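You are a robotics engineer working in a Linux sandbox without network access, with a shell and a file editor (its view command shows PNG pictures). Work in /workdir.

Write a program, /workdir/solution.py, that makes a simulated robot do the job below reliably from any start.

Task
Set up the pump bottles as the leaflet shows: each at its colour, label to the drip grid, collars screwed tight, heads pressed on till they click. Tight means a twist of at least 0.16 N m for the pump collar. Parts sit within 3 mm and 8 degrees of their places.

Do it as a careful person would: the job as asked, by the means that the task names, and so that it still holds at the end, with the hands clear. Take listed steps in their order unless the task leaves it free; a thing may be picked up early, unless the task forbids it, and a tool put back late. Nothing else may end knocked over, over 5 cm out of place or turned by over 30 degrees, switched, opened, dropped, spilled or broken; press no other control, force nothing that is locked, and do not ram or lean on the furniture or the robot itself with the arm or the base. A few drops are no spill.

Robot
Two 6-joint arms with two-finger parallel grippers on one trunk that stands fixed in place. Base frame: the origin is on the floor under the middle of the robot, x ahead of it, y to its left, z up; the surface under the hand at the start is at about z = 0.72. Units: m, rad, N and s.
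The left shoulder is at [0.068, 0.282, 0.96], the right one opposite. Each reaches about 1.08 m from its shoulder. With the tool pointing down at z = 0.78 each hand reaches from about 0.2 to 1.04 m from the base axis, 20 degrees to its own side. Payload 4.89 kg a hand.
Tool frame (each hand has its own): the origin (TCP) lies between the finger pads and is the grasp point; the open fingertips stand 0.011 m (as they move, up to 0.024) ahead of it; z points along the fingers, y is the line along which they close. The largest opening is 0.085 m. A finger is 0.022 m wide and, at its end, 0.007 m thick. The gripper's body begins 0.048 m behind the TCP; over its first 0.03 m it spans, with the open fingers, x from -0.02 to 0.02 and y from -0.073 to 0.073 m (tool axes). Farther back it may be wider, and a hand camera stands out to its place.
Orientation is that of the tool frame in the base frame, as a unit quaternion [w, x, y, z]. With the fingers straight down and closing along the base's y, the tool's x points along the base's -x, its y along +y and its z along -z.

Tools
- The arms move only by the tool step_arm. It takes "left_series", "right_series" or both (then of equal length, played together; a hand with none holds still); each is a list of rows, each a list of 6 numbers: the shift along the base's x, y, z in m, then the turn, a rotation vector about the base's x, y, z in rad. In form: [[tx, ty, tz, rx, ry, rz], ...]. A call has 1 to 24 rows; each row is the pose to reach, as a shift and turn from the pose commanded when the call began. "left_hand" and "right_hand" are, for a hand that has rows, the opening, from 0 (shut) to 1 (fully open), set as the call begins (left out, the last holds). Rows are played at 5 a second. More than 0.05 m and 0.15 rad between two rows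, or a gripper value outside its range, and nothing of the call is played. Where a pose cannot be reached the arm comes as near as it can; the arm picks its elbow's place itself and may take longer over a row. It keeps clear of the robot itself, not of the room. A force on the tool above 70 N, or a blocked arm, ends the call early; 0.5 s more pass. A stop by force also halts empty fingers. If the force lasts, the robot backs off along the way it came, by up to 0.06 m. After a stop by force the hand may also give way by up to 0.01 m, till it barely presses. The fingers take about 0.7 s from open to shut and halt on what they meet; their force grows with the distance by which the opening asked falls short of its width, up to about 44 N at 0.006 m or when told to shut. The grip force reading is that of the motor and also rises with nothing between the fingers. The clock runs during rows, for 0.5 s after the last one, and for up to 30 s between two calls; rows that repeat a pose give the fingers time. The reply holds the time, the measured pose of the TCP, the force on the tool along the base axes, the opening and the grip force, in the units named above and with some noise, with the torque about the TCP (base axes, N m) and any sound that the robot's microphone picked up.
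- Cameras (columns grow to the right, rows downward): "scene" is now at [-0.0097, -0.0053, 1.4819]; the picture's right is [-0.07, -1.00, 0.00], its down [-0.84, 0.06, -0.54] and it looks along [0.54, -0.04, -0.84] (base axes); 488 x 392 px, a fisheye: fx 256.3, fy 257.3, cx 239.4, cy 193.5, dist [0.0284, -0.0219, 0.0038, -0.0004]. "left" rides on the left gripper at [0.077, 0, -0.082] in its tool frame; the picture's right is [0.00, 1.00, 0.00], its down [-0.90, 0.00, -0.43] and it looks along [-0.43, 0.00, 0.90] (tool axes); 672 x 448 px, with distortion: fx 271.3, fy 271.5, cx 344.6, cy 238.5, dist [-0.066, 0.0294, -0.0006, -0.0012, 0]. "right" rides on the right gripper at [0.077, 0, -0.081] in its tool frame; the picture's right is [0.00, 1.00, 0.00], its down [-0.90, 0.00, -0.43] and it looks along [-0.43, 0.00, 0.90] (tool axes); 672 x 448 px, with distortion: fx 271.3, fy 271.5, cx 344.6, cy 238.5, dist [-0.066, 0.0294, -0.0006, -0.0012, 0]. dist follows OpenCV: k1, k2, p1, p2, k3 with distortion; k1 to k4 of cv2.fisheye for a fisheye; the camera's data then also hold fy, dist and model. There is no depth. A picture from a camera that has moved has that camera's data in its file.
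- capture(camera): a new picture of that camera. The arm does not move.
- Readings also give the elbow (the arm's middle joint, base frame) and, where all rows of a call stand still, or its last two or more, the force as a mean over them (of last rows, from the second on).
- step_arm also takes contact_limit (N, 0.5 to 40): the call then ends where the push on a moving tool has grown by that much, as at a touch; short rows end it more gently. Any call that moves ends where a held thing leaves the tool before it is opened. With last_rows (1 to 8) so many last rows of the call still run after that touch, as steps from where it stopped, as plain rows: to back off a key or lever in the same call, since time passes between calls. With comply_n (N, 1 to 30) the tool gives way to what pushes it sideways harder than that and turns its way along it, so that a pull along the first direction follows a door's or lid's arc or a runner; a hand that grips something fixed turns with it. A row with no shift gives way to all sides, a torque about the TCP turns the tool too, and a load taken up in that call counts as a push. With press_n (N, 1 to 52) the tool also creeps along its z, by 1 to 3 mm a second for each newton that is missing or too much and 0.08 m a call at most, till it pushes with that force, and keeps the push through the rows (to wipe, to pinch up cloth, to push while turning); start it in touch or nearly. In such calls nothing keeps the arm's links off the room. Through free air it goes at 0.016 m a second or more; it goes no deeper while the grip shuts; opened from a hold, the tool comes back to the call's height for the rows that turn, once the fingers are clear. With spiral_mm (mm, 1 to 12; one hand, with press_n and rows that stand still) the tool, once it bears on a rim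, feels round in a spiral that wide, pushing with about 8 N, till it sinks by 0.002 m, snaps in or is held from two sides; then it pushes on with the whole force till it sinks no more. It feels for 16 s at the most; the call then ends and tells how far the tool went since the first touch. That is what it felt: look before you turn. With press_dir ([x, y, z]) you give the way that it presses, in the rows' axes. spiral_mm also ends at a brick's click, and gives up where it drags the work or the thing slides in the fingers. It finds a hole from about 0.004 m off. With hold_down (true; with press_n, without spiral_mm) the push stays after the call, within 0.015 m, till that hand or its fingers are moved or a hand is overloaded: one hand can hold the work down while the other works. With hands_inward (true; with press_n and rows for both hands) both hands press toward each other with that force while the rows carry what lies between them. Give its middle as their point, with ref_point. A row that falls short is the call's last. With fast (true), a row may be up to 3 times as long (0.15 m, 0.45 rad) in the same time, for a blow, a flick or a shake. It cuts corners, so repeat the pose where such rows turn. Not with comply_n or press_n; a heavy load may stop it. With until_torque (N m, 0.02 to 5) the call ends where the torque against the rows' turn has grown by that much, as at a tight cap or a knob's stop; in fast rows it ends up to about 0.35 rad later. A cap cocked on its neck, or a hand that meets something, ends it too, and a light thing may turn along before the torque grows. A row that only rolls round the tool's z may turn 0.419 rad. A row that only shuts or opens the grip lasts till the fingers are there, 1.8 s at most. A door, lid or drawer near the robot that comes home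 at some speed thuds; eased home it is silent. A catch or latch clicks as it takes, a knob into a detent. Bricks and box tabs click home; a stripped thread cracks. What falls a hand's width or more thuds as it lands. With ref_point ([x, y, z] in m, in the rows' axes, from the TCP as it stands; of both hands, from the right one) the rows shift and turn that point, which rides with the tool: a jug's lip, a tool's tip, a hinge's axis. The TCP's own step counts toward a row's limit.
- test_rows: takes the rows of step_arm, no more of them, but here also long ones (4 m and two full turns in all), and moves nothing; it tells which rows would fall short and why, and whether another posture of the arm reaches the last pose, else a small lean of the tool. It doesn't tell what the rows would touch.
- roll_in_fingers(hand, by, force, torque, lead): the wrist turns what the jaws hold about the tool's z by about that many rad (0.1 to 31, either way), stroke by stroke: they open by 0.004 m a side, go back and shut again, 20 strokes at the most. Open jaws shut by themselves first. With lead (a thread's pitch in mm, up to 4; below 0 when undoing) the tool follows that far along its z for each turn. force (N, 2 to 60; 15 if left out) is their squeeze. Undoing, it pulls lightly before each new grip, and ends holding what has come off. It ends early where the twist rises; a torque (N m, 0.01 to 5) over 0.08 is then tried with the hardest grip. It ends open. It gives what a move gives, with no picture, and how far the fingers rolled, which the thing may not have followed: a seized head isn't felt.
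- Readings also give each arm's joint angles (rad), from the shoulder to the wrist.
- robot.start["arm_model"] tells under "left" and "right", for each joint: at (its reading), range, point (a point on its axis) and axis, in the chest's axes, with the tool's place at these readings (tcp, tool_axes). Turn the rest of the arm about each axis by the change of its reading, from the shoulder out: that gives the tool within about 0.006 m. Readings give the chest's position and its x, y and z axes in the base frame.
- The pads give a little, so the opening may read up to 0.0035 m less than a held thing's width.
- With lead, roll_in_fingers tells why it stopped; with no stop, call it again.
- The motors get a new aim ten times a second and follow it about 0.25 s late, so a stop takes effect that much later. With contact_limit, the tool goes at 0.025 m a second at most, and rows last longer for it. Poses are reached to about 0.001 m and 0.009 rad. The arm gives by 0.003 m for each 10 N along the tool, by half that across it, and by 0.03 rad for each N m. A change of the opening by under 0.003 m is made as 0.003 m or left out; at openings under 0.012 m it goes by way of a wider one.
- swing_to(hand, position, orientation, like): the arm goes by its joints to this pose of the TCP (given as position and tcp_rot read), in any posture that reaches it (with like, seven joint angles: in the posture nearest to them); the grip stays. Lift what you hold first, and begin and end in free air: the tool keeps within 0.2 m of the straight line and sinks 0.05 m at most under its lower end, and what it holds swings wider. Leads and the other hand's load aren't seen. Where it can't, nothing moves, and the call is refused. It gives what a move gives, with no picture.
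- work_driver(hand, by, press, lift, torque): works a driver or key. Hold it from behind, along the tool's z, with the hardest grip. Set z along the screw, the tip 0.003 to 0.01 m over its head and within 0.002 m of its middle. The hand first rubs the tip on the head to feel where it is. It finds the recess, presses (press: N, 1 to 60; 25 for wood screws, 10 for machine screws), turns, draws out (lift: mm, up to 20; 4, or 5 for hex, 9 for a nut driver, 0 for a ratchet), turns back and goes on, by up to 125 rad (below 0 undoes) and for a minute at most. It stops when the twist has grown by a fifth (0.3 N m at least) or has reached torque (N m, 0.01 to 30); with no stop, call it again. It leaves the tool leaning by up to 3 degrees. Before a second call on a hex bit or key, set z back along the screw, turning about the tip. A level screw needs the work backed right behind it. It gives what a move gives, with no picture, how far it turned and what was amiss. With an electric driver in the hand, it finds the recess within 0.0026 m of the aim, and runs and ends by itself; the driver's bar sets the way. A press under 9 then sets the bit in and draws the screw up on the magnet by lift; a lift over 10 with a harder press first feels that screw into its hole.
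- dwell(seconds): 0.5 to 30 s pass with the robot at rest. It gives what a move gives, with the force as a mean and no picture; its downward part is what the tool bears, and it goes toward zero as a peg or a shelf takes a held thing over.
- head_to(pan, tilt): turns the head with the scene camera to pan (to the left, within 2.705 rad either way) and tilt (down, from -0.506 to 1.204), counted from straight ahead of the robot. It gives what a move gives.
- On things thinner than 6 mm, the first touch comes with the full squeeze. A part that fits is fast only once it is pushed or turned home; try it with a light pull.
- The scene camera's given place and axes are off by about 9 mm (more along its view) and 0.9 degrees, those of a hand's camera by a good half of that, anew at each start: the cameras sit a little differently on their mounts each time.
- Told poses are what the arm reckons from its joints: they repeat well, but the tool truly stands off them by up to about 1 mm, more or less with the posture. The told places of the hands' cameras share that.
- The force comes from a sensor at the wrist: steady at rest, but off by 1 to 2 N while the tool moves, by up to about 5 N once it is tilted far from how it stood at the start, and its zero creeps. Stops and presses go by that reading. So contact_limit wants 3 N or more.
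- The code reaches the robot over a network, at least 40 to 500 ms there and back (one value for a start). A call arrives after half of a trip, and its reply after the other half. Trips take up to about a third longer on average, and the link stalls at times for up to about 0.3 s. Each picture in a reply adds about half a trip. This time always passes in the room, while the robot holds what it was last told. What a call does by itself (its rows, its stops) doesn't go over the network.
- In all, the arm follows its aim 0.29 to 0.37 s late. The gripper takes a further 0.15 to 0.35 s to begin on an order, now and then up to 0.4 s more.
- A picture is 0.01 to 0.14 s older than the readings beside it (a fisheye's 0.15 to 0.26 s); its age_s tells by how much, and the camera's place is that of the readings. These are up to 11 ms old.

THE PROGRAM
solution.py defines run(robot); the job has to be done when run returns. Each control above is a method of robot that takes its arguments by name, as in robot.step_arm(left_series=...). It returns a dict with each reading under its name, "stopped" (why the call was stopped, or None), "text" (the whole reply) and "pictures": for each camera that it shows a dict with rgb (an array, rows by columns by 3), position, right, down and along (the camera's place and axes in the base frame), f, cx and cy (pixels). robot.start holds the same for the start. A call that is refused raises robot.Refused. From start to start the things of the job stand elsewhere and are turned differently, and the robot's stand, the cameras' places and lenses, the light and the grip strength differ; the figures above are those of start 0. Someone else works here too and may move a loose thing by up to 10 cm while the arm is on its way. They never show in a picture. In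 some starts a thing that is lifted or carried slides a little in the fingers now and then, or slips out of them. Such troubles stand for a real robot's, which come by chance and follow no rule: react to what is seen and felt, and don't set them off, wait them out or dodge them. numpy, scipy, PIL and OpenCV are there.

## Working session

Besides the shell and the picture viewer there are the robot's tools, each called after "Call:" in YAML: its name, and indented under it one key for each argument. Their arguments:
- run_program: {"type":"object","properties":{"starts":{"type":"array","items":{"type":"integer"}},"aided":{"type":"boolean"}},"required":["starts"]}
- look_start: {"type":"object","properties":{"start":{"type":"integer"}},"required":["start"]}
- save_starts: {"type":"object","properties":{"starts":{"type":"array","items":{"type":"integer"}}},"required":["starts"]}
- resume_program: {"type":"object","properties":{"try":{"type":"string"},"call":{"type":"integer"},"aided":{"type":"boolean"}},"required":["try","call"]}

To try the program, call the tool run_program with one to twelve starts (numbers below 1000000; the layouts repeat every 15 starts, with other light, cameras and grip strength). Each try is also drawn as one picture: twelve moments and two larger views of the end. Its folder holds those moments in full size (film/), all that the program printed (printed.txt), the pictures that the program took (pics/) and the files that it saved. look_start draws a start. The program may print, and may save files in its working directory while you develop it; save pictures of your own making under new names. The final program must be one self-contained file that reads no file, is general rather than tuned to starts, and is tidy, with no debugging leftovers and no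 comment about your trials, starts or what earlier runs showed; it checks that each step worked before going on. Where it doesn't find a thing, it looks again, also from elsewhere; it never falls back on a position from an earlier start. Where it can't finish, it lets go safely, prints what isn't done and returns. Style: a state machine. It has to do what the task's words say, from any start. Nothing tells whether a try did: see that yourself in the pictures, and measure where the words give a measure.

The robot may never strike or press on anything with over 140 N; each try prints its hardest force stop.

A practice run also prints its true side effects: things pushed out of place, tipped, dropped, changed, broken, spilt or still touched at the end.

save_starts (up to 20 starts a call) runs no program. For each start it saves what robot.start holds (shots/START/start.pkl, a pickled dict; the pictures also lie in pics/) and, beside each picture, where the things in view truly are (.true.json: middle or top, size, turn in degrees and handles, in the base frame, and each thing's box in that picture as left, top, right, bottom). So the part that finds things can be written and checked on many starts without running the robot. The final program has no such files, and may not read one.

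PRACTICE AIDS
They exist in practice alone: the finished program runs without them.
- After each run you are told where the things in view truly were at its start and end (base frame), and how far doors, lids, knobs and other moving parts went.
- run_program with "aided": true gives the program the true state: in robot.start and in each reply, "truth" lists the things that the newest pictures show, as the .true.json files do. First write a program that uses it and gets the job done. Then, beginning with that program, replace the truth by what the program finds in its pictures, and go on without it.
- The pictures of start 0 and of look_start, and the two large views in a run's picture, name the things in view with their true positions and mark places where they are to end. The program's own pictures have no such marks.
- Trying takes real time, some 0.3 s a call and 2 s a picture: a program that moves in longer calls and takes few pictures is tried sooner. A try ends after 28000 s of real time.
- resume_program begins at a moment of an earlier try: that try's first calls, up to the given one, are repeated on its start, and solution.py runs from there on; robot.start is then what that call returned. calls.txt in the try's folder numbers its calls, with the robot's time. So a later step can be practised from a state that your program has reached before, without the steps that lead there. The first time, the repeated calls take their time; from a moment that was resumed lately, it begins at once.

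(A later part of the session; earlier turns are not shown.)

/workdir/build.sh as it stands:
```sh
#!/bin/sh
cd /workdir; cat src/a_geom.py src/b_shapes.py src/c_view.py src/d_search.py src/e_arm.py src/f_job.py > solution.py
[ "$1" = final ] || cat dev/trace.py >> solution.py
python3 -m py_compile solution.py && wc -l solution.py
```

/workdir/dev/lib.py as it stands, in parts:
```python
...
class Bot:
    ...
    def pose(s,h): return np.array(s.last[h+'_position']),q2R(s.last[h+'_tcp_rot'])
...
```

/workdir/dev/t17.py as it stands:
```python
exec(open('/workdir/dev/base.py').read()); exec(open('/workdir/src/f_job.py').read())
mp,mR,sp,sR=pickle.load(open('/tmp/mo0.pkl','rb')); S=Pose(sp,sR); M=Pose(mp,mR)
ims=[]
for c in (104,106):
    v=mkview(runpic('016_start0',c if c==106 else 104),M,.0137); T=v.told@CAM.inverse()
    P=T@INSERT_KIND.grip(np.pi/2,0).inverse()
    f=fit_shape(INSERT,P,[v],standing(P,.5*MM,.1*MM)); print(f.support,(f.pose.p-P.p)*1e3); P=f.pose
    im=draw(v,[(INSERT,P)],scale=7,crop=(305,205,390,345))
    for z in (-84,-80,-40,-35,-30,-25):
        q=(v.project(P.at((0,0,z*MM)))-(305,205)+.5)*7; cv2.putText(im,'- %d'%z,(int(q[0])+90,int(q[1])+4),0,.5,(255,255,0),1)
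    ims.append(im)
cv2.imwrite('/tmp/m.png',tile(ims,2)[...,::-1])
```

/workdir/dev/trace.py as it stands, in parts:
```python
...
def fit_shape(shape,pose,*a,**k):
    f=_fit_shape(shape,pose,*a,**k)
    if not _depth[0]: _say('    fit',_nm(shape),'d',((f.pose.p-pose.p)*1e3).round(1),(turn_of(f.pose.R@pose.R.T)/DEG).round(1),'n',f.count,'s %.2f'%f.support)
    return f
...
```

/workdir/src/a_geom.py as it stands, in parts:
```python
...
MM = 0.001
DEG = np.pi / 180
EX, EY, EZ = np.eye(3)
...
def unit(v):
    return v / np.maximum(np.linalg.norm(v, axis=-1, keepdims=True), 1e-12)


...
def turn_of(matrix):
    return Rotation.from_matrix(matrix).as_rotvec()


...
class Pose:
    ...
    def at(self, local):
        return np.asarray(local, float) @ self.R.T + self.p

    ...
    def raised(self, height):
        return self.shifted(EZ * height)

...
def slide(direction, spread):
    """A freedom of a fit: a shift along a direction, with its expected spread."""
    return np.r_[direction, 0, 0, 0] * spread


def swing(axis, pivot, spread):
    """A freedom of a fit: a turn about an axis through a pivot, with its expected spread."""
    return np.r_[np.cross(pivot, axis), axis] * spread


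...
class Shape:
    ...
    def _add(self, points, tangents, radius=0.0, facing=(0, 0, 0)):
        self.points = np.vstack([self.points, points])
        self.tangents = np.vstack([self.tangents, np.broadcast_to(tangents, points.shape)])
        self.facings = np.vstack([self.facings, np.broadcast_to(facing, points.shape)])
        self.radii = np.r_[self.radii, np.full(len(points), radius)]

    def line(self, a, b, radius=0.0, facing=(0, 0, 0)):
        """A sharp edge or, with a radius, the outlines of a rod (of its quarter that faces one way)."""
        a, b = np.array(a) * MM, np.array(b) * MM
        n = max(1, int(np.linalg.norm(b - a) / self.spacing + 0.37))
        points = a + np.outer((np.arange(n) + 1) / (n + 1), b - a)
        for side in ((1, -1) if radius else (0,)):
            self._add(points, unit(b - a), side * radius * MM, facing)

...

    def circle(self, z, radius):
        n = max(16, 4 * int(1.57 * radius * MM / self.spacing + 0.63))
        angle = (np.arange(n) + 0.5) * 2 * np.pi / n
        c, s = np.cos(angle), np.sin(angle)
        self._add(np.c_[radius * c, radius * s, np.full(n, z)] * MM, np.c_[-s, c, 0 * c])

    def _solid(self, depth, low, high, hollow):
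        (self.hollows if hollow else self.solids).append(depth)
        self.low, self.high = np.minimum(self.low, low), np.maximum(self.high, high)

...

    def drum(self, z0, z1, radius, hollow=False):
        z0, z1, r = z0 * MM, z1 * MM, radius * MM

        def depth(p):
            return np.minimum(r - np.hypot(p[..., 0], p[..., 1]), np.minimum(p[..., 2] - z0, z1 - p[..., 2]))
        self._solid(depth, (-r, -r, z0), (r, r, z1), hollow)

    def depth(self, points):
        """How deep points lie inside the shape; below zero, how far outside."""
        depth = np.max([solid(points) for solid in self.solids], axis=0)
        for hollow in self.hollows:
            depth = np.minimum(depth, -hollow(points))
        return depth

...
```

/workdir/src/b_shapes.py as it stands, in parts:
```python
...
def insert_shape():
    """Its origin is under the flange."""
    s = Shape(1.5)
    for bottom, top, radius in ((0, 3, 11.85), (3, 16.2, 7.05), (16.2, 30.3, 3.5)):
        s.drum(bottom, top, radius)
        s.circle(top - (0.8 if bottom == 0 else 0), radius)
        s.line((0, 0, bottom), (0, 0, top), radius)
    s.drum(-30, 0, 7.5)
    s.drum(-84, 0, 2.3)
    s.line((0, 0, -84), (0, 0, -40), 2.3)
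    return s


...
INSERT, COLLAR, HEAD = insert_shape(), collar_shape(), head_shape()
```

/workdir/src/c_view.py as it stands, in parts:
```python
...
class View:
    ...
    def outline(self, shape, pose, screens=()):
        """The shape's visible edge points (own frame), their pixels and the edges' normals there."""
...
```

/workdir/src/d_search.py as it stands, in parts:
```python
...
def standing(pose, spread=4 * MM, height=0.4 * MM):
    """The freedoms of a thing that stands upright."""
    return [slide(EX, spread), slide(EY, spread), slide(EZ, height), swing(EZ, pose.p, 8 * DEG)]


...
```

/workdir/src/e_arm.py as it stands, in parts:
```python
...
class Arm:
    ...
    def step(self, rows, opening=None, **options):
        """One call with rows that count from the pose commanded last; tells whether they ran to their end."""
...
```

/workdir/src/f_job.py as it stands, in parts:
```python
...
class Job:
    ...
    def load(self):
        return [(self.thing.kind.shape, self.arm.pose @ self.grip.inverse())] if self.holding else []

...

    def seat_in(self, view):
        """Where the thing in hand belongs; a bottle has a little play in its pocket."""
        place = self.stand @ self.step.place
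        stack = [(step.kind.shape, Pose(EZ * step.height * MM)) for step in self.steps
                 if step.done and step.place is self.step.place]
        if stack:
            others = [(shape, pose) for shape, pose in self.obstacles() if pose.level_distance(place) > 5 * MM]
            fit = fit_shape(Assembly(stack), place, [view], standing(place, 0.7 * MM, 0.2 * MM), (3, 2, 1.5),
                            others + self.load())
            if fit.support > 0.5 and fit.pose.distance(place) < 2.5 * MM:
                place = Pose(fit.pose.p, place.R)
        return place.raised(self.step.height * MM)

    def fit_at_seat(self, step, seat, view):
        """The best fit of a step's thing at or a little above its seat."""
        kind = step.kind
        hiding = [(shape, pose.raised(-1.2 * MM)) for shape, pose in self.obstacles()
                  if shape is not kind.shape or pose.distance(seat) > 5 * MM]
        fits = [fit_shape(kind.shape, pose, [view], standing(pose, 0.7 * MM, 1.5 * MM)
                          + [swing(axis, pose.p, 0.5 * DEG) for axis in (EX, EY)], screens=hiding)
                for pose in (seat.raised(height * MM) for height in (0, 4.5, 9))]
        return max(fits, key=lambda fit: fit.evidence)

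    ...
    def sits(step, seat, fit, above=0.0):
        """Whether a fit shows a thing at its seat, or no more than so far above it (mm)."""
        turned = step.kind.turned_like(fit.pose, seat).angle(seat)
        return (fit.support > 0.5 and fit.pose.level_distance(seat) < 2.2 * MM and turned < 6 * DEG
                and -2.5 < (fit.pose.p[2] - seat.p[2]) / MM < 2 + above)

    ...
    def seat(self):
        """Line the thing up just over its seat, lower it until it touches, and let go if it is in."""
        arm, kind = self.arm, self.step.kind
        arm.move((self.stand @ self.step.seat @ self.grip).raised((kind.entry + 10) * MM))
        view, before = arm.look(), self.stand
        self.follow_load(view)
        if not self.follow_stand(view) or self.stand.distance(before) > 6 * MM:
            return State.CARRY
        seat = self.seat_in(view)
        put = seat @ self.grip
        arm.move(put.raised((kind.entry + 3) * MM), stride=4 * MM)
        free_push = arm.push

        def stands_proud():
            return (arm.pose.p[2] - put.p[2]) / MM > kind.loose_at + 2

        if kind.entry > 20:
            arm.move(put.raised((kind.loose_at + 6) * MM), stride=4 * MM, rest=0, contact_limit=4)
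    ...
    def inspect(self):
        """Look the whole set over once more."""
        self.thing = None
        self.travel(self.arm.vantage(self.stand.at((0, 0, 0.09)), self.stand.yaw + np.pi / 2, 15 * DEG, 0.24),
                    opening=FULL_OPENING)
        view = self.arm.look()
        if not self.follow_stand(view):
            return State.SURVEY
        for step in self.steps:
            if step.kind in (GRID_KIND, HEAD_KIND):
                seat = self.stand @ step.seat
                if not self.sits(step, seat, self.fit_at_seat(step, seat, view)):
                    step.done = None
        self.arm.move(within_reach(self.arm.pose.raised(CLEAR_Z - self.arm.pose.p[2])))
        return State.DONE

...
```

View /tmp/m.png

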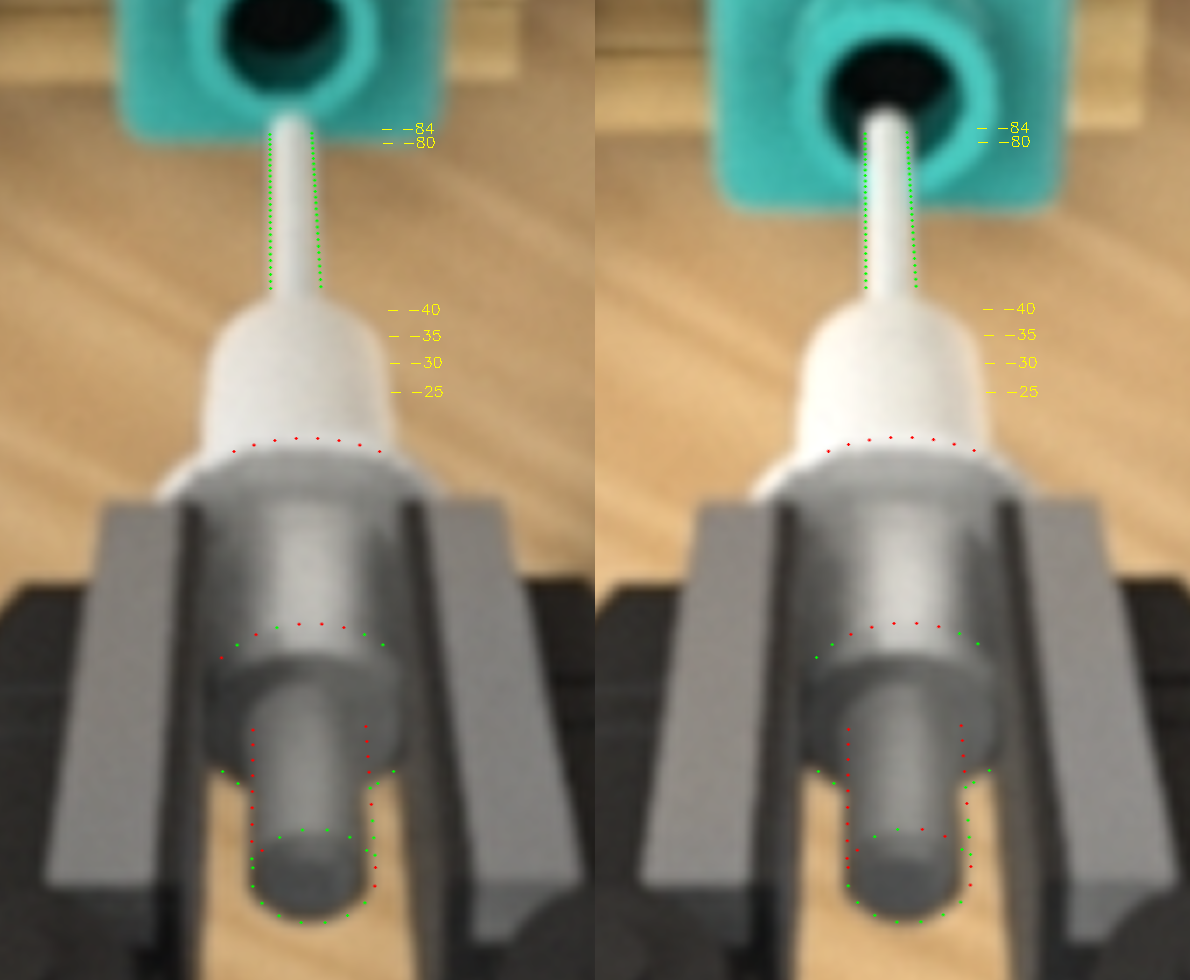

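```bash
cd /workdir && python3 - <<'E'
s=open('src/a_geom.py').read()
a=s.index('    def circle(');b=s.index('    def _solid(')
s=s[:a]+'''    def circle(self, z, radius, rounding=0.0, upward=1):
        """A sharp circular edge or, with a rounding, the outlines of the rounded upper or lower edge of a drum."""
        n = max(16, 4 * int(1.57 * radius * MM / self.spacing + 0.63))
        angle = (np.arange(n) + 0.5) * 2 * np.pi / n
        outward = np.c_[np.cos(angle), np.sin(angle), np.zeros(n)]
        points = (outward * (radius - rounding) + EZ * (z - upward * rounding)) * MM
        for side in ((1, -1) if rounding else (0,)):
            self._add(points, np.cross(EZ, outward), side * rounding * MM, abs(side) * unit(outward + EZ * upward))

'''+s[b:]
a=s.index('    def drum(');b=s.index('    def depth(self, points)')
s=s[:a]+'''    def drum(self, z0, z1, radius, rounding=0.0, hollow=False):
        z0, z1, radius, r = z0 * MM, z1 * MM, radius * MM, rounding * MM

        def depth(p):
            a = np.hypot(p[..., 0], p[..., 1]) - radius + r
            b = np.abs(p[..., 2] - (z0 + z1) / 2) - (z1 - z0) / 2 + r
            return r - np.hypot(np.maximum(a, 0), np.maximum(b, 0)) - np.minimum(np.maximum(a, b), 0)
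        self._solid(depth, (-radius, -radius, z0), (radius, radius, z1), hollow)

    def rounded_drum(self, z0, z1, radius, rounding):
        """A solid drum with its outline."""
        self.drum(z0, z1, radius, rounding)
        self.circle(z0, radius, rounding, -1)
        self.circle(z1, radius, rounding, 1)
        self.line((0, 0, z0 + rounding), (0, 0, z1 - rounding), radius)

'''+s[b:]
open('src/a_geom.py','w').write(s)
s=open('src/b_shapes.py').read()
a=s.index('    for bottom, top, radius in ((0, 3, 11.85)');b=s.index('    return s',a)
s=s[:a]+'''    for bottom, top, radius in ((0, 3, 12), (0, 17, 7), (14, 31, 3.5), (-29, 2, 7.25), (-84, -26, 2.3)):
        s.rounded_drum(bottom, top, radius, 1)
'''+s[b:]
open('src/b_shapes.py','w').write(s)

s=open('src/f_job.py').read()
s=s.replace('''    def seat_in(self, view):
        """Where the thing in hand belongs; a bottle has a little play in its pocket."""''','''    def seat_in(self, view, screens):
        """Where the step's thing belongs; a bottle has a little play in its pocket."""''')
s=s.replace("                            others + self.load())","                            others + screens)")
s=s.replace("        seat = self.seat_in(view)\n        put","        seat = self.seat_in(view, self.load())\n        put")
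s=s.replace('''        seat = self.seat_in(view)
        fit = self''','''        seat = self.stand @ step.seat
        seat = self.seat_in(view, [(kind.shape, seat), (kind.shape, seat.raised(kind.loose_at * MM))])
        fit = self''')
s=s.replace("standing(pose, 0.7 * MM, 1.5 * MM)\n","standing(pose, 0.2 * MM, 3 * MM)\n")
s=s.replace("and -2.5 < (fit.pose.p[2] - seat.p[2]) / MM < 2 + above)","and -3 < (fit.pose.p[2] - seat.p[2]) / MM < 2.5 + above)")
open('src/f_job.py','w').write(s)
E
cat >> dev/t17.py <<'E'
def freed(T,pose,play):
    ahead, across, along = T.R.T; pads=T.at(EZ*18*MM)
    return [slide(ahead, max(play, 0.7) * MM), slide(across, 0.5 * MM), slide(along, play * MM),swing(across, pads, 1.5 * play * DEG), swing(ahead, pads, 0.3 * DEG)]
for r in ((3,2,1.5),(9,6,4,2,1.5)):
    f=fit_shape(INSERT,P,[v],freed(T,P,2.5),r); print(f.support,f.count,((f.pose.p-P.p)@T.R*1e3).round(2),(turn_of(f.pose.R@P.R.T)@T.R/DEG).round(2))
E
python3 dev/t17.py; ./build.sh
```

```text
0.7925925925925926 [0.16231734 0.15047757 0.00222064]
0.8 [0.14625847 0.14010901 0.00271331]
0.9191176470588235 136 [ 0.3  -0.17 -0.38] [-0.17 -0.15  0.  ]
0.9117647058823529 136 [ 0.29 -0.17 -0.37] [-0.17 -0.15  0.  ]
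1484 solution.py
```

Call:
run_program:
  starts: [0,13]

```text
start 0: the program ran to its end; ended at 1323 s after 566 calls; force stops 0; side effects: none; picture: runs/017_start0/film.png
truly, at the start (base frame, m): bamboo bottle stand middle [0.717, 0.12, 0.74], turned -105.0 degrees; teal bottle middle [1.03, 0.301, 0.781], turned -129.0 degrees; pump insert middle [0.604, -0.129, 0.786], turned -134.0 degrees; orange bottle middle [0.984, 0.244, 0.781], turned -129.0 degrees; pump insert middle [0.559, -0.176, 0.786], turned -134.0 degrees; purple bottle middle [1.075, 0.357, 0.781], turned -129.0 degrees; pump insert middle [0.513, -0.222, 0.786], turned -134.0 degrees; drip grid middle [0.936, 0.376, 0.731], turned -129.0 degrees; pump collar middle [0.542, -0.064, 0.732], turned -134.0 degrees; pump head middle [0.485, -0.009, 0.733], turned -134.0 degrees; pump collar middle [0.509, -0.116, 0.732], turned 106.0 degrees; pump head middle [0.437, -0.057, 0.733], turned -134.0 degrees; pump collar middle [0.447, -0.162, 0.732], turned -134.0 degrees; pump head middle [0.39, -0.106, 0.733], turned -134.0 degrees; pump parts tray middle [0.498, -0.116, 0.766], turned -134.0 degrees
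truly, at the end (base frame, m): bamboo bottle stand middle [0.715, 0.124, 0.74], turned -107.0 degrees; teal bottle middle [0.767, 0.186, 0.789], turned -107.0 degrees; pump insert middle [0.767, 0.186, 0.819], turned -98.0 degrees; orange bottle middle [0.746, 0.114, 0.789], turned -107.0 degrees; pump insert middle [0.746, 0.114, 0.819], turned -108.0 degrees; purple bottle middle [0.725, 0.042, 0.789], turned -107.0 degrees; pump insert middle [0.725, 0.041, 0.819], turned -106.0 degrees; drip grid middle [0.674, 0.136, 0.739], turned -107.0 degrees; pump collar middle [0.767, 0.186, 0.843], turned -63.0 degrees; pump head middle [0.757, 0.188, 0.876], turned -105.0 degrees; pump collar middle [0.725, 0.042, 0.842], turned 127.0 degrees; pump head middle [0.737, 0.117, 0.876], turned -107.0 degrees; pump collar middle [0.746, 0.114, 0.842], turned -114.0 degrees; pump head middle [0.716, 0.044, 0.877], turned -106.0 degrees; pump bottle leaflet middle [0.92, -0.138, 0.853], turned -135.0 degrees
Not done: head clicked onto the purple bottle

start 13: the program ran to its end; ended at 851 s after 451 calls; force stops 0; side effects: none; picture: runs/017_start13/film.png
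truly, at the start (base frame, m): bamboo bottle stand middle [0.71, 0.115, 0.74], turned -115.0 degrees; teal bottle middle [0.975, 0.305, 0.781], turned -135.0 degrees; pump insert middle [0.568, -0.101, 0.786], turned -135.0 degrees; orange bottle middle [0.924, 0.253, 0.781], turned -135.0 degrees; pump insert middle [0.522, -0.147, 0.786], turned -135.0 degrees; purple bottle middle [1.026, 0.357, 0.781], turned -135.0 degrees; pump insert middle [0.476, -0.193, 0.786], turned -135.0 degrees; drip grid middle [0.889, 0.389, 0.731], turned -135.0 degrees; pump collar middle [0.506, -0.035, 0.732], turned -135.0 degrees; pump head middle [0.45, 0.021, 0.733], turned -135.0 degrees; pump collar middle [0.458, -0.083, 0.732], turned -135.0 degrees; pump head middle [0.402, -0.027, 0.733], turned -135.0 degrees; pump collar middle [0.41, -0.131, 0.732], turned -135.0 degrees; pump head middle [0.354, -0.075, 0.733], turned -135.0 degrees; pump bottle leaflet middle [0.884, -0.096, 0.853], turned -130.0 degrees; pump parts tray middle [0.462, -0.087, 0.766], turned -135.0 degrees
truly, at the end (base frame, m): bamboo bottle stand middle [0.71, 0.115, 0.74], turned -115.0 degrees; teal bottle middle [0.772, 0.17, 0.789], turned -115.0 degrees; pump insert middle [0.772, 0.17, 0.819], turned -125.0 degrees; orange bottle middle [0.739, 0.102, 0.789], turned -116.0 degrees; pump insert middle [0.739, 0.102, 0.819], turned -115.0 degrees; purple bottle middle [0.708, 0.033, 0.789], turned -115.0 degrees; pump insert middle [0.708, 0.033, 0.819], turned -117.0 degrees; drip grid middle [0.671, 0.133, 0.739], turned -115.0 degrees; pump collar middle [0.772, 0.17, 0.842], turned -139.0 degrees; pump head middle [0.763, 0.174, 0.877], turned -115.0 degrees; pump collar middle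 [0.739, 0.102, 0.842], turned -112.0 degrees; pump head middle [0.73, 0.106, 0.877], turned -115.0 degrees; pump collar middle [0.708, 0.033, 0.842], turned -122.0 degrees; pump head middle [0.699, 0.038, 0.876], turned -115.0 degrees; pump bottle leaflet middle [0.884, -0.096, 0.853], turned -130.0 degrees
The pump bottles are set up.
```

```bash
cd /workdir; sed -n '/SEAT 1 collar tight on the teal/,/APPROACH 1 collar tight on the or/p' runs/017_start13/trace.txt | cut -c1-175; sed -n '/SEAT 1 head clicked onto the teal/,/APPROACH 1 head clicked onto the or/p' runs/017_start13/trace.txt | cut -c1-175
```

```text
SEAT 1 collar tight on the teal bottle
  #158 t306 r3   [771.6 169.1 913. ] j-0.27 F [-1.2, -0.4, -0.5] Tz 0.02 o31.2 
  #159 look
    fit COLLAR d [-0.  -0.1 -0. ] [ 0.   0.1 -0. ] n 84 s 0.90
    fit COLLAR d [-0.2  0.  -0. ] [ 0.3  0.6 -0. ] n 84 s 0.89
    fit STAND+7 d [-0.1  0.   0.1] [0. 0. 0.] n 1304 s 0.82
    fit BOTTLE+1 d [0.2 0.3 0. ] [ 0.   0.  -0.2] n 179 s 0.90
  #160 t308 r4   [771.3 169.9 906.4] j-0.28 F [-1.4, -0.1, -0.6] Tz 0.02 o31.2 
  #161 t310 r8  conta=4 [770.9 169.9 876. ] j-0.28 F [-0.2, 0.0, -1.4] Tz 0.03 o31.2 
  #162 t312 r11  conta=4 [771.1 169.9 869.6] j-0.28 F [-0.2, -0.5, 0.4] Tz 0.00 o31.2 stopped in row 6 : touch; the commanded pose now lies on the row's line, as far along as 
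  #163 t313 r1 o=42  [771.  169.9 869.7] j-0.28 F [-0.2, -0.3, -0.4] Tz 0.01 o42.5 
VERIFY 1 collar tight on the teal bottle
  #164 t314 r3   [770.6 169.6 914.5] j-0.28 F [-0.4, 0.2, -0.8] Tz 0.00 o42.5 
  #165 t317 r5 o=85  [770.6 170.  914.9] j-0.27 F [-0.5, -0.1, -0.4] Tz 0.00 o84.7 
  #166 look
    fit STAND+7 d [ 0.1 -0.2 -0.2] [0. 0. 0.] n 1351 s 0.80
    fit BOTTLE+1 d [-0.1  0.4  0. ] [0.  0.  0.9] n 147 s 1.00
    fit COLLAR d [ 0.  -0.   1.6] [0. 0. 0.] n 56 s 0.43
    fit COLLAR d [-0.   0.  -2.4] [-0.  -0.1 -0. ] n 56 s 0.45
    fit COLLAR d [ 0.  -0.   0.5] [ 0.1  0.1 -0. ] n 62 s 0.82
TIGHTEN 1 collar tight on the teal bottle
  #167 t319 r1 o=42  [771.  169.8 901. ] j-0.28 F [-0.4, 0.4, -0.2] Tz 0.02 o42.5 
  #168 t322 r9  conta=5 [770.9 169.5 871.4] j-0.28 F [-0.6, 0.8, -0.4] Tz 0.02 o42.5 
  #169 t324 r10   [771.  169.4 871.5] j2.60 F [0.2, 0.3, -0.5] Tz 0.01 o42.5 
  #170 t326 r3   [771.  169.4 871.4] j2.60 F [0.2, 0.3, -0.6] Tz 0.01 o42.5 
  #171 t327 r1 o=30  [771.7 170.1 870.6] j2.60 F [0.1, 0.2, -0.4] Tz 0.02 o32.3 
  #172 t333 r15  until=0.08 [771.6 170.  867.9] j-2.60 F [-0.2, -0.7, 2.4] Tz 0.05 o32.3 
  #173 t334 r3   [771.6 170.2 868.7] j-2.59 F [-0.6, -0.8, -0.6] Tz 0.02 o32.3 
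  #174 t336 r1 o=42  [771.6 170.2 868.7] j-2.59 F [-0.7, -0.6, -0.6] Tz 0.02 o41.6 
  #175 t340 r15   [771.5 170.  867.7] j2.60 F [-1.1, -0.1, -1.3] Tz 0.02 o41.6 
  #176 t341 r3   [771.5 170.  867.7] j2.60 F [-1.0, 0.2, -1.2] Tz 0.02 o41.6 
  #177 t343 r1 o=30  [771.5 169.9 867.8] j2.60 F [-0.8, -0.1, -1.4] Tz 0.03 o32.3 
  #178 t347 r15  until=0.08 [771.3 170.1 865.1] j-2.60 F [-0.2, 0.5, 2.2] Tz 0.03 o32.3 
  #179 t349 r3   [771.3 169.8 866.1] j-2.60 F [-0.5, 0.6, -0.5] Tz 0.01 o32.3 
  #180 t350 r1 o=42  [771.3 169.8 866.1] j-2.60 F [-0.6, 0.4, -0.3] Tz 0.01 o41.6 
  #181 t354 r15   [771.2 169.8 865.3] j2.60 F [-1.0, 0.7, -1.3] Tz 0.02 o41.6 
  #182 t355 r3   [771.2 169.8 865.3] j2.60 F [-1.0, 0.8, -1.2] Tz 0.01 o41.6 
  #183 t357 r1 o=30  [771.2 169.8 865.4] j2.60 F [-1.0, 0.8, -1.3] Tz 0.02 o31.9 
  #184 t362 r15  until=0.08 [771.  169.7 862.8] j-2.60 F [-0.1, 0.2, 3.3] Tz 0.05 o31.9 
  #185 t364 r3   [770.9 169.7 862.9] j-2.60 F [0.1, -0.1, -0.8] Tz 0.02 o31.9 
  #186 t365 r1 o=42  [771.  169.8 863.4] j-2.60 F [0.2, -0.3, -1.0] Tz 0.02 o42.5 
  #187 t369 r15   [771.  169.7 862.9] j2.60 F [-0.8, 0.4, -0.2] Tz 0.01 o42.5 
  #188 t370 r3   [771.  169.7 862.9] j2.60 F [-0.9, 0.0, -0.4] Tz 0.01 o42.5 
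  #189 t371 r1 o=30  [771.  169.7 863. ] j2.60 F [-0.7, 0.3, 0.0] Tz 0.01 o31.9 
  #190 t374 r5  until=0.08 [770.9 169.7 862.8] j1.65 F [-0.9, -0.4, 1.9] Tz 0.01 o31.9 
  #191 t380 r24  until=0.08 [770.7 169.8 862.3] j0.75 F [-0.7, -0.4, 2.5] Tz 0.04 o31.9 
  #192 t386 r24  until=0.08 [770.6 169.7 861.8] j-0.14 F [-0.5, -0.2, 2.1] Tz 0.03 o31.9 
  #193 t391 r24  until=0.08 [770.6 169.4 861.3] j-0.86 F [-1.1, 0.6, 0.2] Tz 0.00 o31.7 stopped in row 19 : the torque grew by the amount asked; the commanded pose is now the 
  #194 t392 r1 o=0  [770.6 169.4 861.4] j-0.85 F [-0.9, 0.5, -0.6] Tz 0.01 o31.2 
  #195 t393 r3   [770.8 169.4 861.3] j-0.85 F [-1.4, 0.9, 5.1] Tz 0.00 o31.2 
  #196 t395 r3   [771.1 169.6 861.2] j-0.87 F [-2.0, 1.2, 7.5] Tz 0.15 o31.2 
  #197 t396 r3   [771.2 169.6 861.2] j-0.89 F [-2.1, 1.0, 7.4] Tz 0.16 o31.2 
  #198 t398 r3   [771.2 169.6 861.2] j-0.89 F [-2.0, 0.8, 7.5] Tz 0.16 o31.2 
  #199 t399 r3   [771.3 169.6 861.2] j-0.90 F [-2.4, 0.8, 7.5] Tz 0.19 o31.2 
  #200 t400 r3   [771.3 169.6 861.2] j-0.92 F [-2.3, 0.9, 7.8] Tz 0.24 o31.2 
  #201 t402 r3   [771.3 169.6 861.2] j-0.93 F [-2.6, 0.7, 7.8] Tz 0.23 o31.2 
  #202 t403 r3   [771.2 169.6 861.2] j-0.94 F [-2.3, 0.8, 5.4] Tz 0.28 o31.2 
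  #203 t404 r3   [771.2 169.6 861.2] j-0.95 F [-2.3, 0.6, 5.4] Tz 0.28 o31.2 
  #204 t406 r3   [771.2 169.6 861.2] j-0.96 F [-2.4, 0.5, 5.6] Tz 0.28 o31.2 
  #205 t407 r3   [771.2 169.6 861.2] j-0.98 F [-2.2, 0.5, 5.6] Tz 0.33 o31.2 
  #206 t408 r3   [771.2 169.6 861.2] j-0.98 F [-1.5, 0.4, 2.1] Tz 0.23 o31.2 
  #207 t410 r3   [771.1 169.6 861.2] j-0.98 F [-1.0, 0.3, -0.3] Tz 0.20 o31.2 
  #208 t411 r1 o=42  [771.1 169.6 861.2] j-0.98 F [-0.6, 0.3, -0.3] Tz 0.01 o42.5 
VERIFY 2 collar tight on the teal bottle
  #209 t413 r3   [770.7 169.4 906. ] j-0.98 F [-1.2, 0.1, 0.5] Tz 0.00 o42.5 
  #210 t416 r10 o=85  [770.8 169.1 906.2] j-0.27 F [-0.5, 0.1, -0.8] Tz 0.00 o85.1 
  #211 look
    fit STAND+7 d [-0.3  0.1 -0.1] [ 0.  0. -0.] n 1348 s 0.79
    fit BOTTLE+1 d [0.  0.1 0. ] [ 0.   0.  -1.6] n 150 s 0.99
    fit COLLAR d [0.  0.  0.2] [-0.   0.1 -0. ] n 57 s 0.75
    fit COLLAR d [-0.   0.  -4.1] [-0.  0.  0.] n 57 s 0.72
    fit COLLAR d [-0.   0.  -1.7] [-0. -0. -0.] n 57 s 0.26
CHOOSE 1 collar tight on the teal bottle
APPROACH 1 collar tight on the orange bottle
SEAT 1 head clicked onto the teal bottle
  #367 t720 r3   [770.6 170.1 912.2] j-0.28 F [-1.2, 0.7, -0.3] Tz 0.03 o20.9 
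  #368 look
    fit HEAD d [-0.  -0.1  0. ] [ 0. -0. -0.] n 61 s 0.67
    fit HEAD d [-0.  -0.  -0.2] [ 0.9  2.  -0. ] n 62 s 0.73
    fit STAND+10 d [-0.2  0.1  0.1] [0. 0. 0.] n 1243 s 0.83
    fit BOTTLE+2 d [0.  0.1 0. ] [ 0.   0.  -1.5] n 183 s 0.88
  #369 t722 r4   [771.4 168.9 905.1] j-0.27 F [-1.1, 0.1, -0.5] Tz 0.01 o20.9 
  #370 t724 r10  conta=4 [771.9 169.2 900.7] j-0.27 F [-0.7, 0.1, -0.9] Tz 0.02 o20.9 stopped in row 6 : touch; the commanded pose now lies on the row's line, as far along as 
  #371 t726 r6  press=12 [773.  168.9 899.1] j-0.27 F [-3.1, 0.8, 12.6] Tz 0.01 o20.9 
  #372 t728 r6  press=20 [772.7 168.8 897.8] j-0.27 F [-5.2, 0.6, 19.5] Tz 0.01 o20.9 
  #373 t729 r3   [772.4 168.9 897.8] j-0.27 F [-1.7, 0.0, 2.7] Tz 0.01 o20.9 
  #374 t730 r3   [772.5 168.9 897.8] j-0.27 F [-1.4, -0.2, 1.7] Tz 0.02 o20.9 
  #375 t732 r3   [772.4 168.9 897.9] j-0.27 F [-1.0, -0.2, -0.6] Tz 0.01 o20.9 
  #376 t733 r1 o=31  [772.4 168.9 897.9] j-0.27 F [-0.9, -0.2, -1.0] Tz 0.01 o30.8 
VERIFY 1 head clicked onto the teal bottle
  #377 t734 r3   [772.2 169.  942.6] j-0.27 F [-1.3, 0.2, -0.7] Tz -0.02 o30.8 
  #378 t737 r5 o=85  [772.2 169.  942.5] j-0.28 F [-1.2, 0.5, -1.0] Tz -0.02 o84.7 
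  #379 look
    fit STAND+10 d [ 0.1 -0.1 -0.2] [ 0.   0.  -0.1] n 1299 s 0.80
    fit BOTTLE+2 d [ 0.3 -0.   0. ] [ 0.   0.  -0.3] n 148 s 0.88
    fit HEAD d [0.1 0.  4.1] [-0.   0.   0.3] n 102 s 0.87
    fit HEAD d [ 0.   0.  -0.2] [-0.  -0.   0.3] n 102 s 0.86
    fit HEAD d [ 0.   0.  -4.6] [-0.1 -0.1  0.3] n 102 s 0.86
PRESS 1 head clicked onto the teal bottle
  #380 t738 r1   [771.  169.  937.1] j-0.28 F [-0.8, 0.8, -0.9] Tz 0.00 o84.7 
  #381 t740 r6 o=0  [771.3 168.9 918. ] j-0.28 F [-0.9, 0.5, -0.7] Tz 0.02 o0.0 
  #382 t742 r8  conta=4 [771.3 169.  913.1] j-0.28 F [-0.5, 0.6, 0.5] Tz 0.00 o0.0 stopped in row 7 : touch; the commanded pose now lies on the row's line, as far along as the
  #383 t744 r6  press=20 [771.7 169.1 909.7] j-0.28 F [-4.7, 1.5, 14.2] Tz 0.00 o0.0 heard: snap
  #384 t746 r3   [771.6 169.1 909.9] j-0.28 F [-2.5, 0.8, 2.5] Tz 0.01 o0.0 
  #385 t747 r3   [771.6 169.1 910. ] j-0.28 F [-2.2, 0.7, 0.1] Tz 0.00 o0.0 
VERIFY 2 head clicked onto the teal bottle
  #386 t749 r3   [771.5 168.9 955. ] j-0.28 F [-0.7, 0.3, -0.5] Tz -0.02 o0.0 
  #387 t751 r5 o=85  [771.7 168.9 955.1] j-0.29 F [-0.5, 0.4, -0.7] Tz -0.02 o85.1 
  #388 look
    fit STAND+10 d [-0.1 -0.1 -0.1] [ 0.  0. -0.] n 1306 s 0.80
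    fit BOTTLE+2 d [0.2 0.1 0. ] [ 0.  0. -0.] n 147 s 0.91
    fit HEAD d [0.  0.  0.9] [-0.  -0.   0.6] n 102 s 0.86
    fit HEAD d [-0.   0.  -3.5] [-0.1 -0.1  0.6] n 102 s 0.86
    fit HEAD d [-0.   0.  -7.8] [-0.1 -0.1  0.6] n 102 s 0.84
CHOOSE 1 head clicked onto the teal bottle
APPROACH 1 head clicked onto the orange bottle
```

```bash
cd /workdir && grep -E "^[A-Z]" runs/017_start0/trace.txt | sed -n '/collar/,$p' | awk '{printf "%s%s ",substr($1,1,5),$2} /^CHOOSE/{print $3,$7}'; echo; grep -E "heard" runs/017_start*/trace.txt | cut -c1-190
```

```text
APPRO1 GRASP1 CARRY1 SEAT1 VERIF1 APPRO2 GRASP2 CARRY2 SEAT2 SEAT3 CARRY3 SEAT4 CARRY4 SURVE1 CARRY5 SEAT5 CARRY6 SURVE2 CARRY7 SURVE3 CARRY8 SEAT6 VERIF2 TIGHT1 VERIF3 CHOOS1 collar teal
APPRO1 GRASP1 CARRY1 SEAT1 SEAT2 VERIF1 TIGHT1 VERIF2 CHOOS1 collar orange
APPRO1 GRASP1 CARRY1 SEAT1 VERIF1 TIGHT1 VERIF2 CHOOS1 collar purple
APPRO1 GRASP1 CARRY1 SEAT1 SEAT2 VERIF1 PRESS1 VERIF2 CHOOS1 head teal
APPRO1 GRASP1 CARRY1 SEAT1 SEAT2 VERIF1 PRESS1 VERIF2 CHOOS1 head orange
APPRO1 GRASP1 CARRY1 SEAT1 SEAT2 VERIF1 PRESS1 VERIF2 CHOOS1 head purple
INSPE1 
runs/017_start0/trace.txt:  #482 t1140 r6  press=30 [768.4 185.8 908.4] j-0.15 F [-3.5, 2.0, 30.5] Tz -0.02 o0.0 heard: snap
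runs/017_start0/trace.txt:  #520 t1224 r6  press=30 [746.6 113.3 908.5] j-0.05 F [-5.0, 0.9, 29.4] Tz 0.01 o0.0 heard: snap
runs/017_start0/trace.txt:  #558 t1309 r6  press=30 [725.6  41.5 909. ] j0.05 F [-4.3, 3.4, 28.7] Tz 0.00 o0.0 heard: snap
runs/017_start13/trace.txt:  #383 t744 r6  press=20 [771.7 169.1 909.7] j-0.28 F [-4.7, 1.5, 14.2] Tz 0.00 o0.0 heard: snap
runs/017_start13/trace.txt:  #404 t778 r6  press=20 [738.7 101.2 893.7] j-0.17 F [-3.0, 2.2, 17.6] Tz 0.04 o20.9 heard: snap
runs/017_start13/trace.txt:  #443 t839 r6  press=30 [708.4  32.6 908.7] j-0.08 F [-3.0, 3.7, 25.5] Tz 0.01 o0.0 heard: snap
```

```bash
cd /workdir && sed -n '/GRASP 1 collar tight on the teal/,/SURVEY 1 collar/p' runs/017_start0/trace.txt | cut -c1-125 | sed 's/: touch; the.*//' | head -84
```

```text
GRASP 1 collar tight on the teal bottle
  #159 t367 r5   [542.  -64.5 786.9] j-0.72 F [0.1, 0.3, 0.2] Tz 0.00 o52.4 
  #160 t370 r10  conta=5 [541.9 -64.4 749.9] j-0.72 F [-0.1, -0.1, 0.2] Tz 0.02 o52.4 
  #161 look
    fit COLLAR d [-0.1 -0.1  0.8] [0. 0. 0.] n 192 s 0.87
  #162 t373 r1 o=0  [541.9 -64.3 750. ] j-0.72 F [-0.1, 0.0, 0.5] Tz 0.01 o32.5 
  #163 t374 r2   [542.  -64.7 775.3] j-0.72 F [-0.1, 0.1, -0.2] Tz -0.01 o32.5 
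CARRY 1 collar tight on the teal bottle
  #164 t379 r16   [767.2 185.6 927.7] j-0.15 F [-0.2, -0.3, -0.2] Tz 0.00 o32.5 
  #165 look
    fit COLLAR d [ 0.3 -0.2 -0. ] [0.  0.1 0. ] n 92 s 0.95
    fit COLLAR d [ 0.3 -0.1 -0.1] [0.3 0.9 0. ] n 92 s 0.86
    fit STAND+7 d [ 0.1  0.1 -0.3] [0.  0.  0.1] n 1353 s 0.71
SEAT 1 collar tight on the teal bottle
  #166 t381 r3   [766.2 186.7 912.4] j-0.14 F [-0.1, 0.1, 0.0] Tz 0.00 o32.5 
  #167 look
    fit COLLAR d [ 0.1 -0.1 -0. ] [0.  0.1 0. ] n 92 s 0.92
    fit COLLAR d [ 0.1 -0.  -0.1] [0.2 0.7 0. ] n 92 s 0.86
    fit STAND+7 d [ 0.2  0.1 -0.2] [0.  0.  0.1] n 1311 s 0.68
    find STAND+7 2.2s [715.5 123.3 719.5] y-106.4 l0.0 n1309 s0.69
    fit BOTTLE+1 d [-0.1 -0.4  0. ] [ 0.   0.  -0.9] n 172 s 0.86
  #168 t386 r4   [767.4 186.2 904.5] j-0.15 F [-0.1, 0.2, 0.5] Tz 0.02 o32.5 
  #169 t389 r8  conta=4 [766.5 186.3 873.8] j-0.15 F [0.2, 0.3, 0.0] Tz 0.01 o32.5 
  #170 t390 r11  conta=4 [766.8 186.5 868.9] j-0.15 F [-0.1, 0.1, 1.0] Tz 0.00 o32.5 stopped in row 5 
  #171 t392 r1 o=42  [766.8 186.5 868.9] j-0.15 F [0.0, 0.2, 0.2] Tz 0.01 o42.4 
VERIFY 1 collar tight on the teal bottle
  #172 t394 r3   [766.8 186.7 913.6] j-0.15 F [-0.1, 0.2, -0.1] Tz 0.00 o42.4 
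  #173 t396 r5 o=85  [766.7 186.5 914. ] j-0.15 F [-0.3, 0.2, -0.4] Tz 0.00 o85.1 
  #174 look
    fit STAND+7 d [-0.2  0.1 -0.2] [ 0.  0. -0.] n 1359 s 0.64
    find STAND+7 2.0s [715.3 123.4 719.3] y-106.4 l0.0 n1358 s0.64
    fit BOTTLE+1 d [-0.1 -0.4  0. ] [0.  0.  0.3] n 151 s 0.84
    fit COLLAR d [ 0.  -0.   1.5] [0. 0. 0.] n 56 s 0.16
    fit COLLAR d [-0.  -0.  -1.5] [ 0. -0. -0.] n 57 s 0.25
    fit COLLAR d [0. 0. 1.] [-0.  0.  0.] n 64 s 0.50
APPROACH 2 collar tight on the teal bottle
    plan 0.1s [767.2 185.8 843.3] y-91.4 l0.0 heading -1 tilt 0 stretch 0.651
  #175 t402 r7 o=52  [767.6 185.9 927. ] j0.11 F [0.1, 0.1, -0.2] Tz 0.01 o52.1 
  #176 look
    find COLLAR 0.0s [767.7 186.2 843.3] y-91.4 l0.0 n64 s0.78
GRASP 2 collar tight on the teal bottle
  #177 t404 r2   [767.3 185.9 906.3] j0.11 F [-0.2, 0.1, 0.5] Tz 0.01 o52.1 
  #178 t406 r10  conta=5 [767.4 186.  869. ] j0.11 F [0.1, -0.2, 0.3] Tz 0.02 o52.1 
  #179 look
    fit COLLAR d [ 0.4 -0.2 -0.7] [-0.  0. -0.] n 120 s 0.76
  #180 t409 r1 o=0  [767.4 186.  869.1] j0.11 F [0.1, -0.2, 0.3] Tz 0.02 o31.2 
  #181 t410 r2   [767.7 185.9 894.6] j0.11 F [-0.1, 0.4, -0.9] Tz -0.01 o31.2 
CARRY 2 collar tight on the teal bottle
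  #182 t413 r7   [766.3 186.1 927.4] j-0.15 F [0.3, 0.2, -0.3] Tz 0.00 o31.2 
  #183 look
    fit COLLAR d [-0.  -0.1 -0. ] [0.  0.1 0. ] n 84 s 0.69
    fit COLLAR d [-0.3 -0.   0. ] [0.3 1.  0. ] n 84 s 0.65
    fit STAND+7 d [0.1 0.  0. ] [0.  0.  0.2] n 1351 s 0.61
    find STAND+7 2.3s [715.4 123.4 719.3] y-106.2 l0.0 n1351 s0.61
SEAT 2 collar tight on the teal bottle
  #184 t418 r3   [766.5 187.1 912.6] j-0.16 F [-0.1, 0.3, -0.3] Tz 0.00 o31.2 
  #185 look
    fit COLLAR d [ 0. -0. -0.] [0.  0.1 0. ] n 84 s 0.76
    fit COLLAR d [-0.3  0.1  0.2] [0.3 1.  0. ] n 84 s 0.69
    fit STAND+7 d [-0.1 -0.1  0. ] [ 0.   0.  -0.1] n 1312 s 0.61
    find STAND+7 2.2s [715.2 123.5 719.8] y-106.4 l0.0 n1311 s0.61
    fit BOTTLE+1 d [ 0.  -0.1  0. ] [0.  0.  3.3] n 175 s 0.22
  #186 t422 r4   [766.4 185.7 905.1] j-0.14 F [0.0, 0.0, -0.1] Tz 0.02 o31.2 
  #187 t424 r8  conta=4 [766.6 186.  897. ] j-0.14 F [0.2, 0.4, 1.3] Tz 0.03 o31.2 stopped in row 4 
  #188 t442 r3  press=8 spira=3 [767.4 187.3 895.2] j-0.16 F [-2.7, -0.6, 9.1] Tz -0.02 o31.2 the left tool went since the fi
  #189 t444 r4   [768.1 188.3 907.5] j-0.14 F [0.4, 0.0, -0.8] Tz -0.02 o31.2 
SEAT 3 collar tight on the teal bottle
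  #190 t445 r3   [766.  186.4 912.8] j-0.15 F [0.0, 0.8, -1.0] Tz -0.01 o31.2 
  #191 look
    fit COLLAR d [ 0.4 -0.2  0.1] [ 0. -0.  0.] n 83 s 0.51
    fit COLLAR d [-0.1 -0.   0.8] [-1.  -3.2 -0. ] n 84 s 0.69
    fit STAND+7 d [ 0.1 -0.2 -0.1] [0. 0. 0.] n 1312 s 0.57
    find STAND+7 2.3s 
CARRY 3 collar tight on the teal bottle
  #192 t450 r5   [768.2 186.5 927.7] j-0.14 F [0.5, 0.2, -0.4] Tz 0.00 o31.2 
  #193 look
    fit COLLAR d [-0.  0.  0.] [-0. -0. -0.] n 84 s 0.69
    fit COLLAR d [ 0.1 -0.  -0.1] [-0.1 -0.3 -0. ] n 84 s 0.69
    fit STAND+7 d [-0.   0.1 -0.1] [ 0.   0.  -0.1] n 1333 s 0.61
    find STAND+7 2.3s [715.2 123.6 719.9] y-106.4 l0.0 n1332 s0.60
SEAT 4 collar tight on the teal bottle
  #194 t455 r3   [768.5 186.4 912.2] j-0.15 F [0.0, 0.4, -0.5] Tz 0.02 o31.2 
  #195 look
    fit COLLAR d [-0. -0.  0.] [-0. -0. -0.] n 84 s 0.68
```

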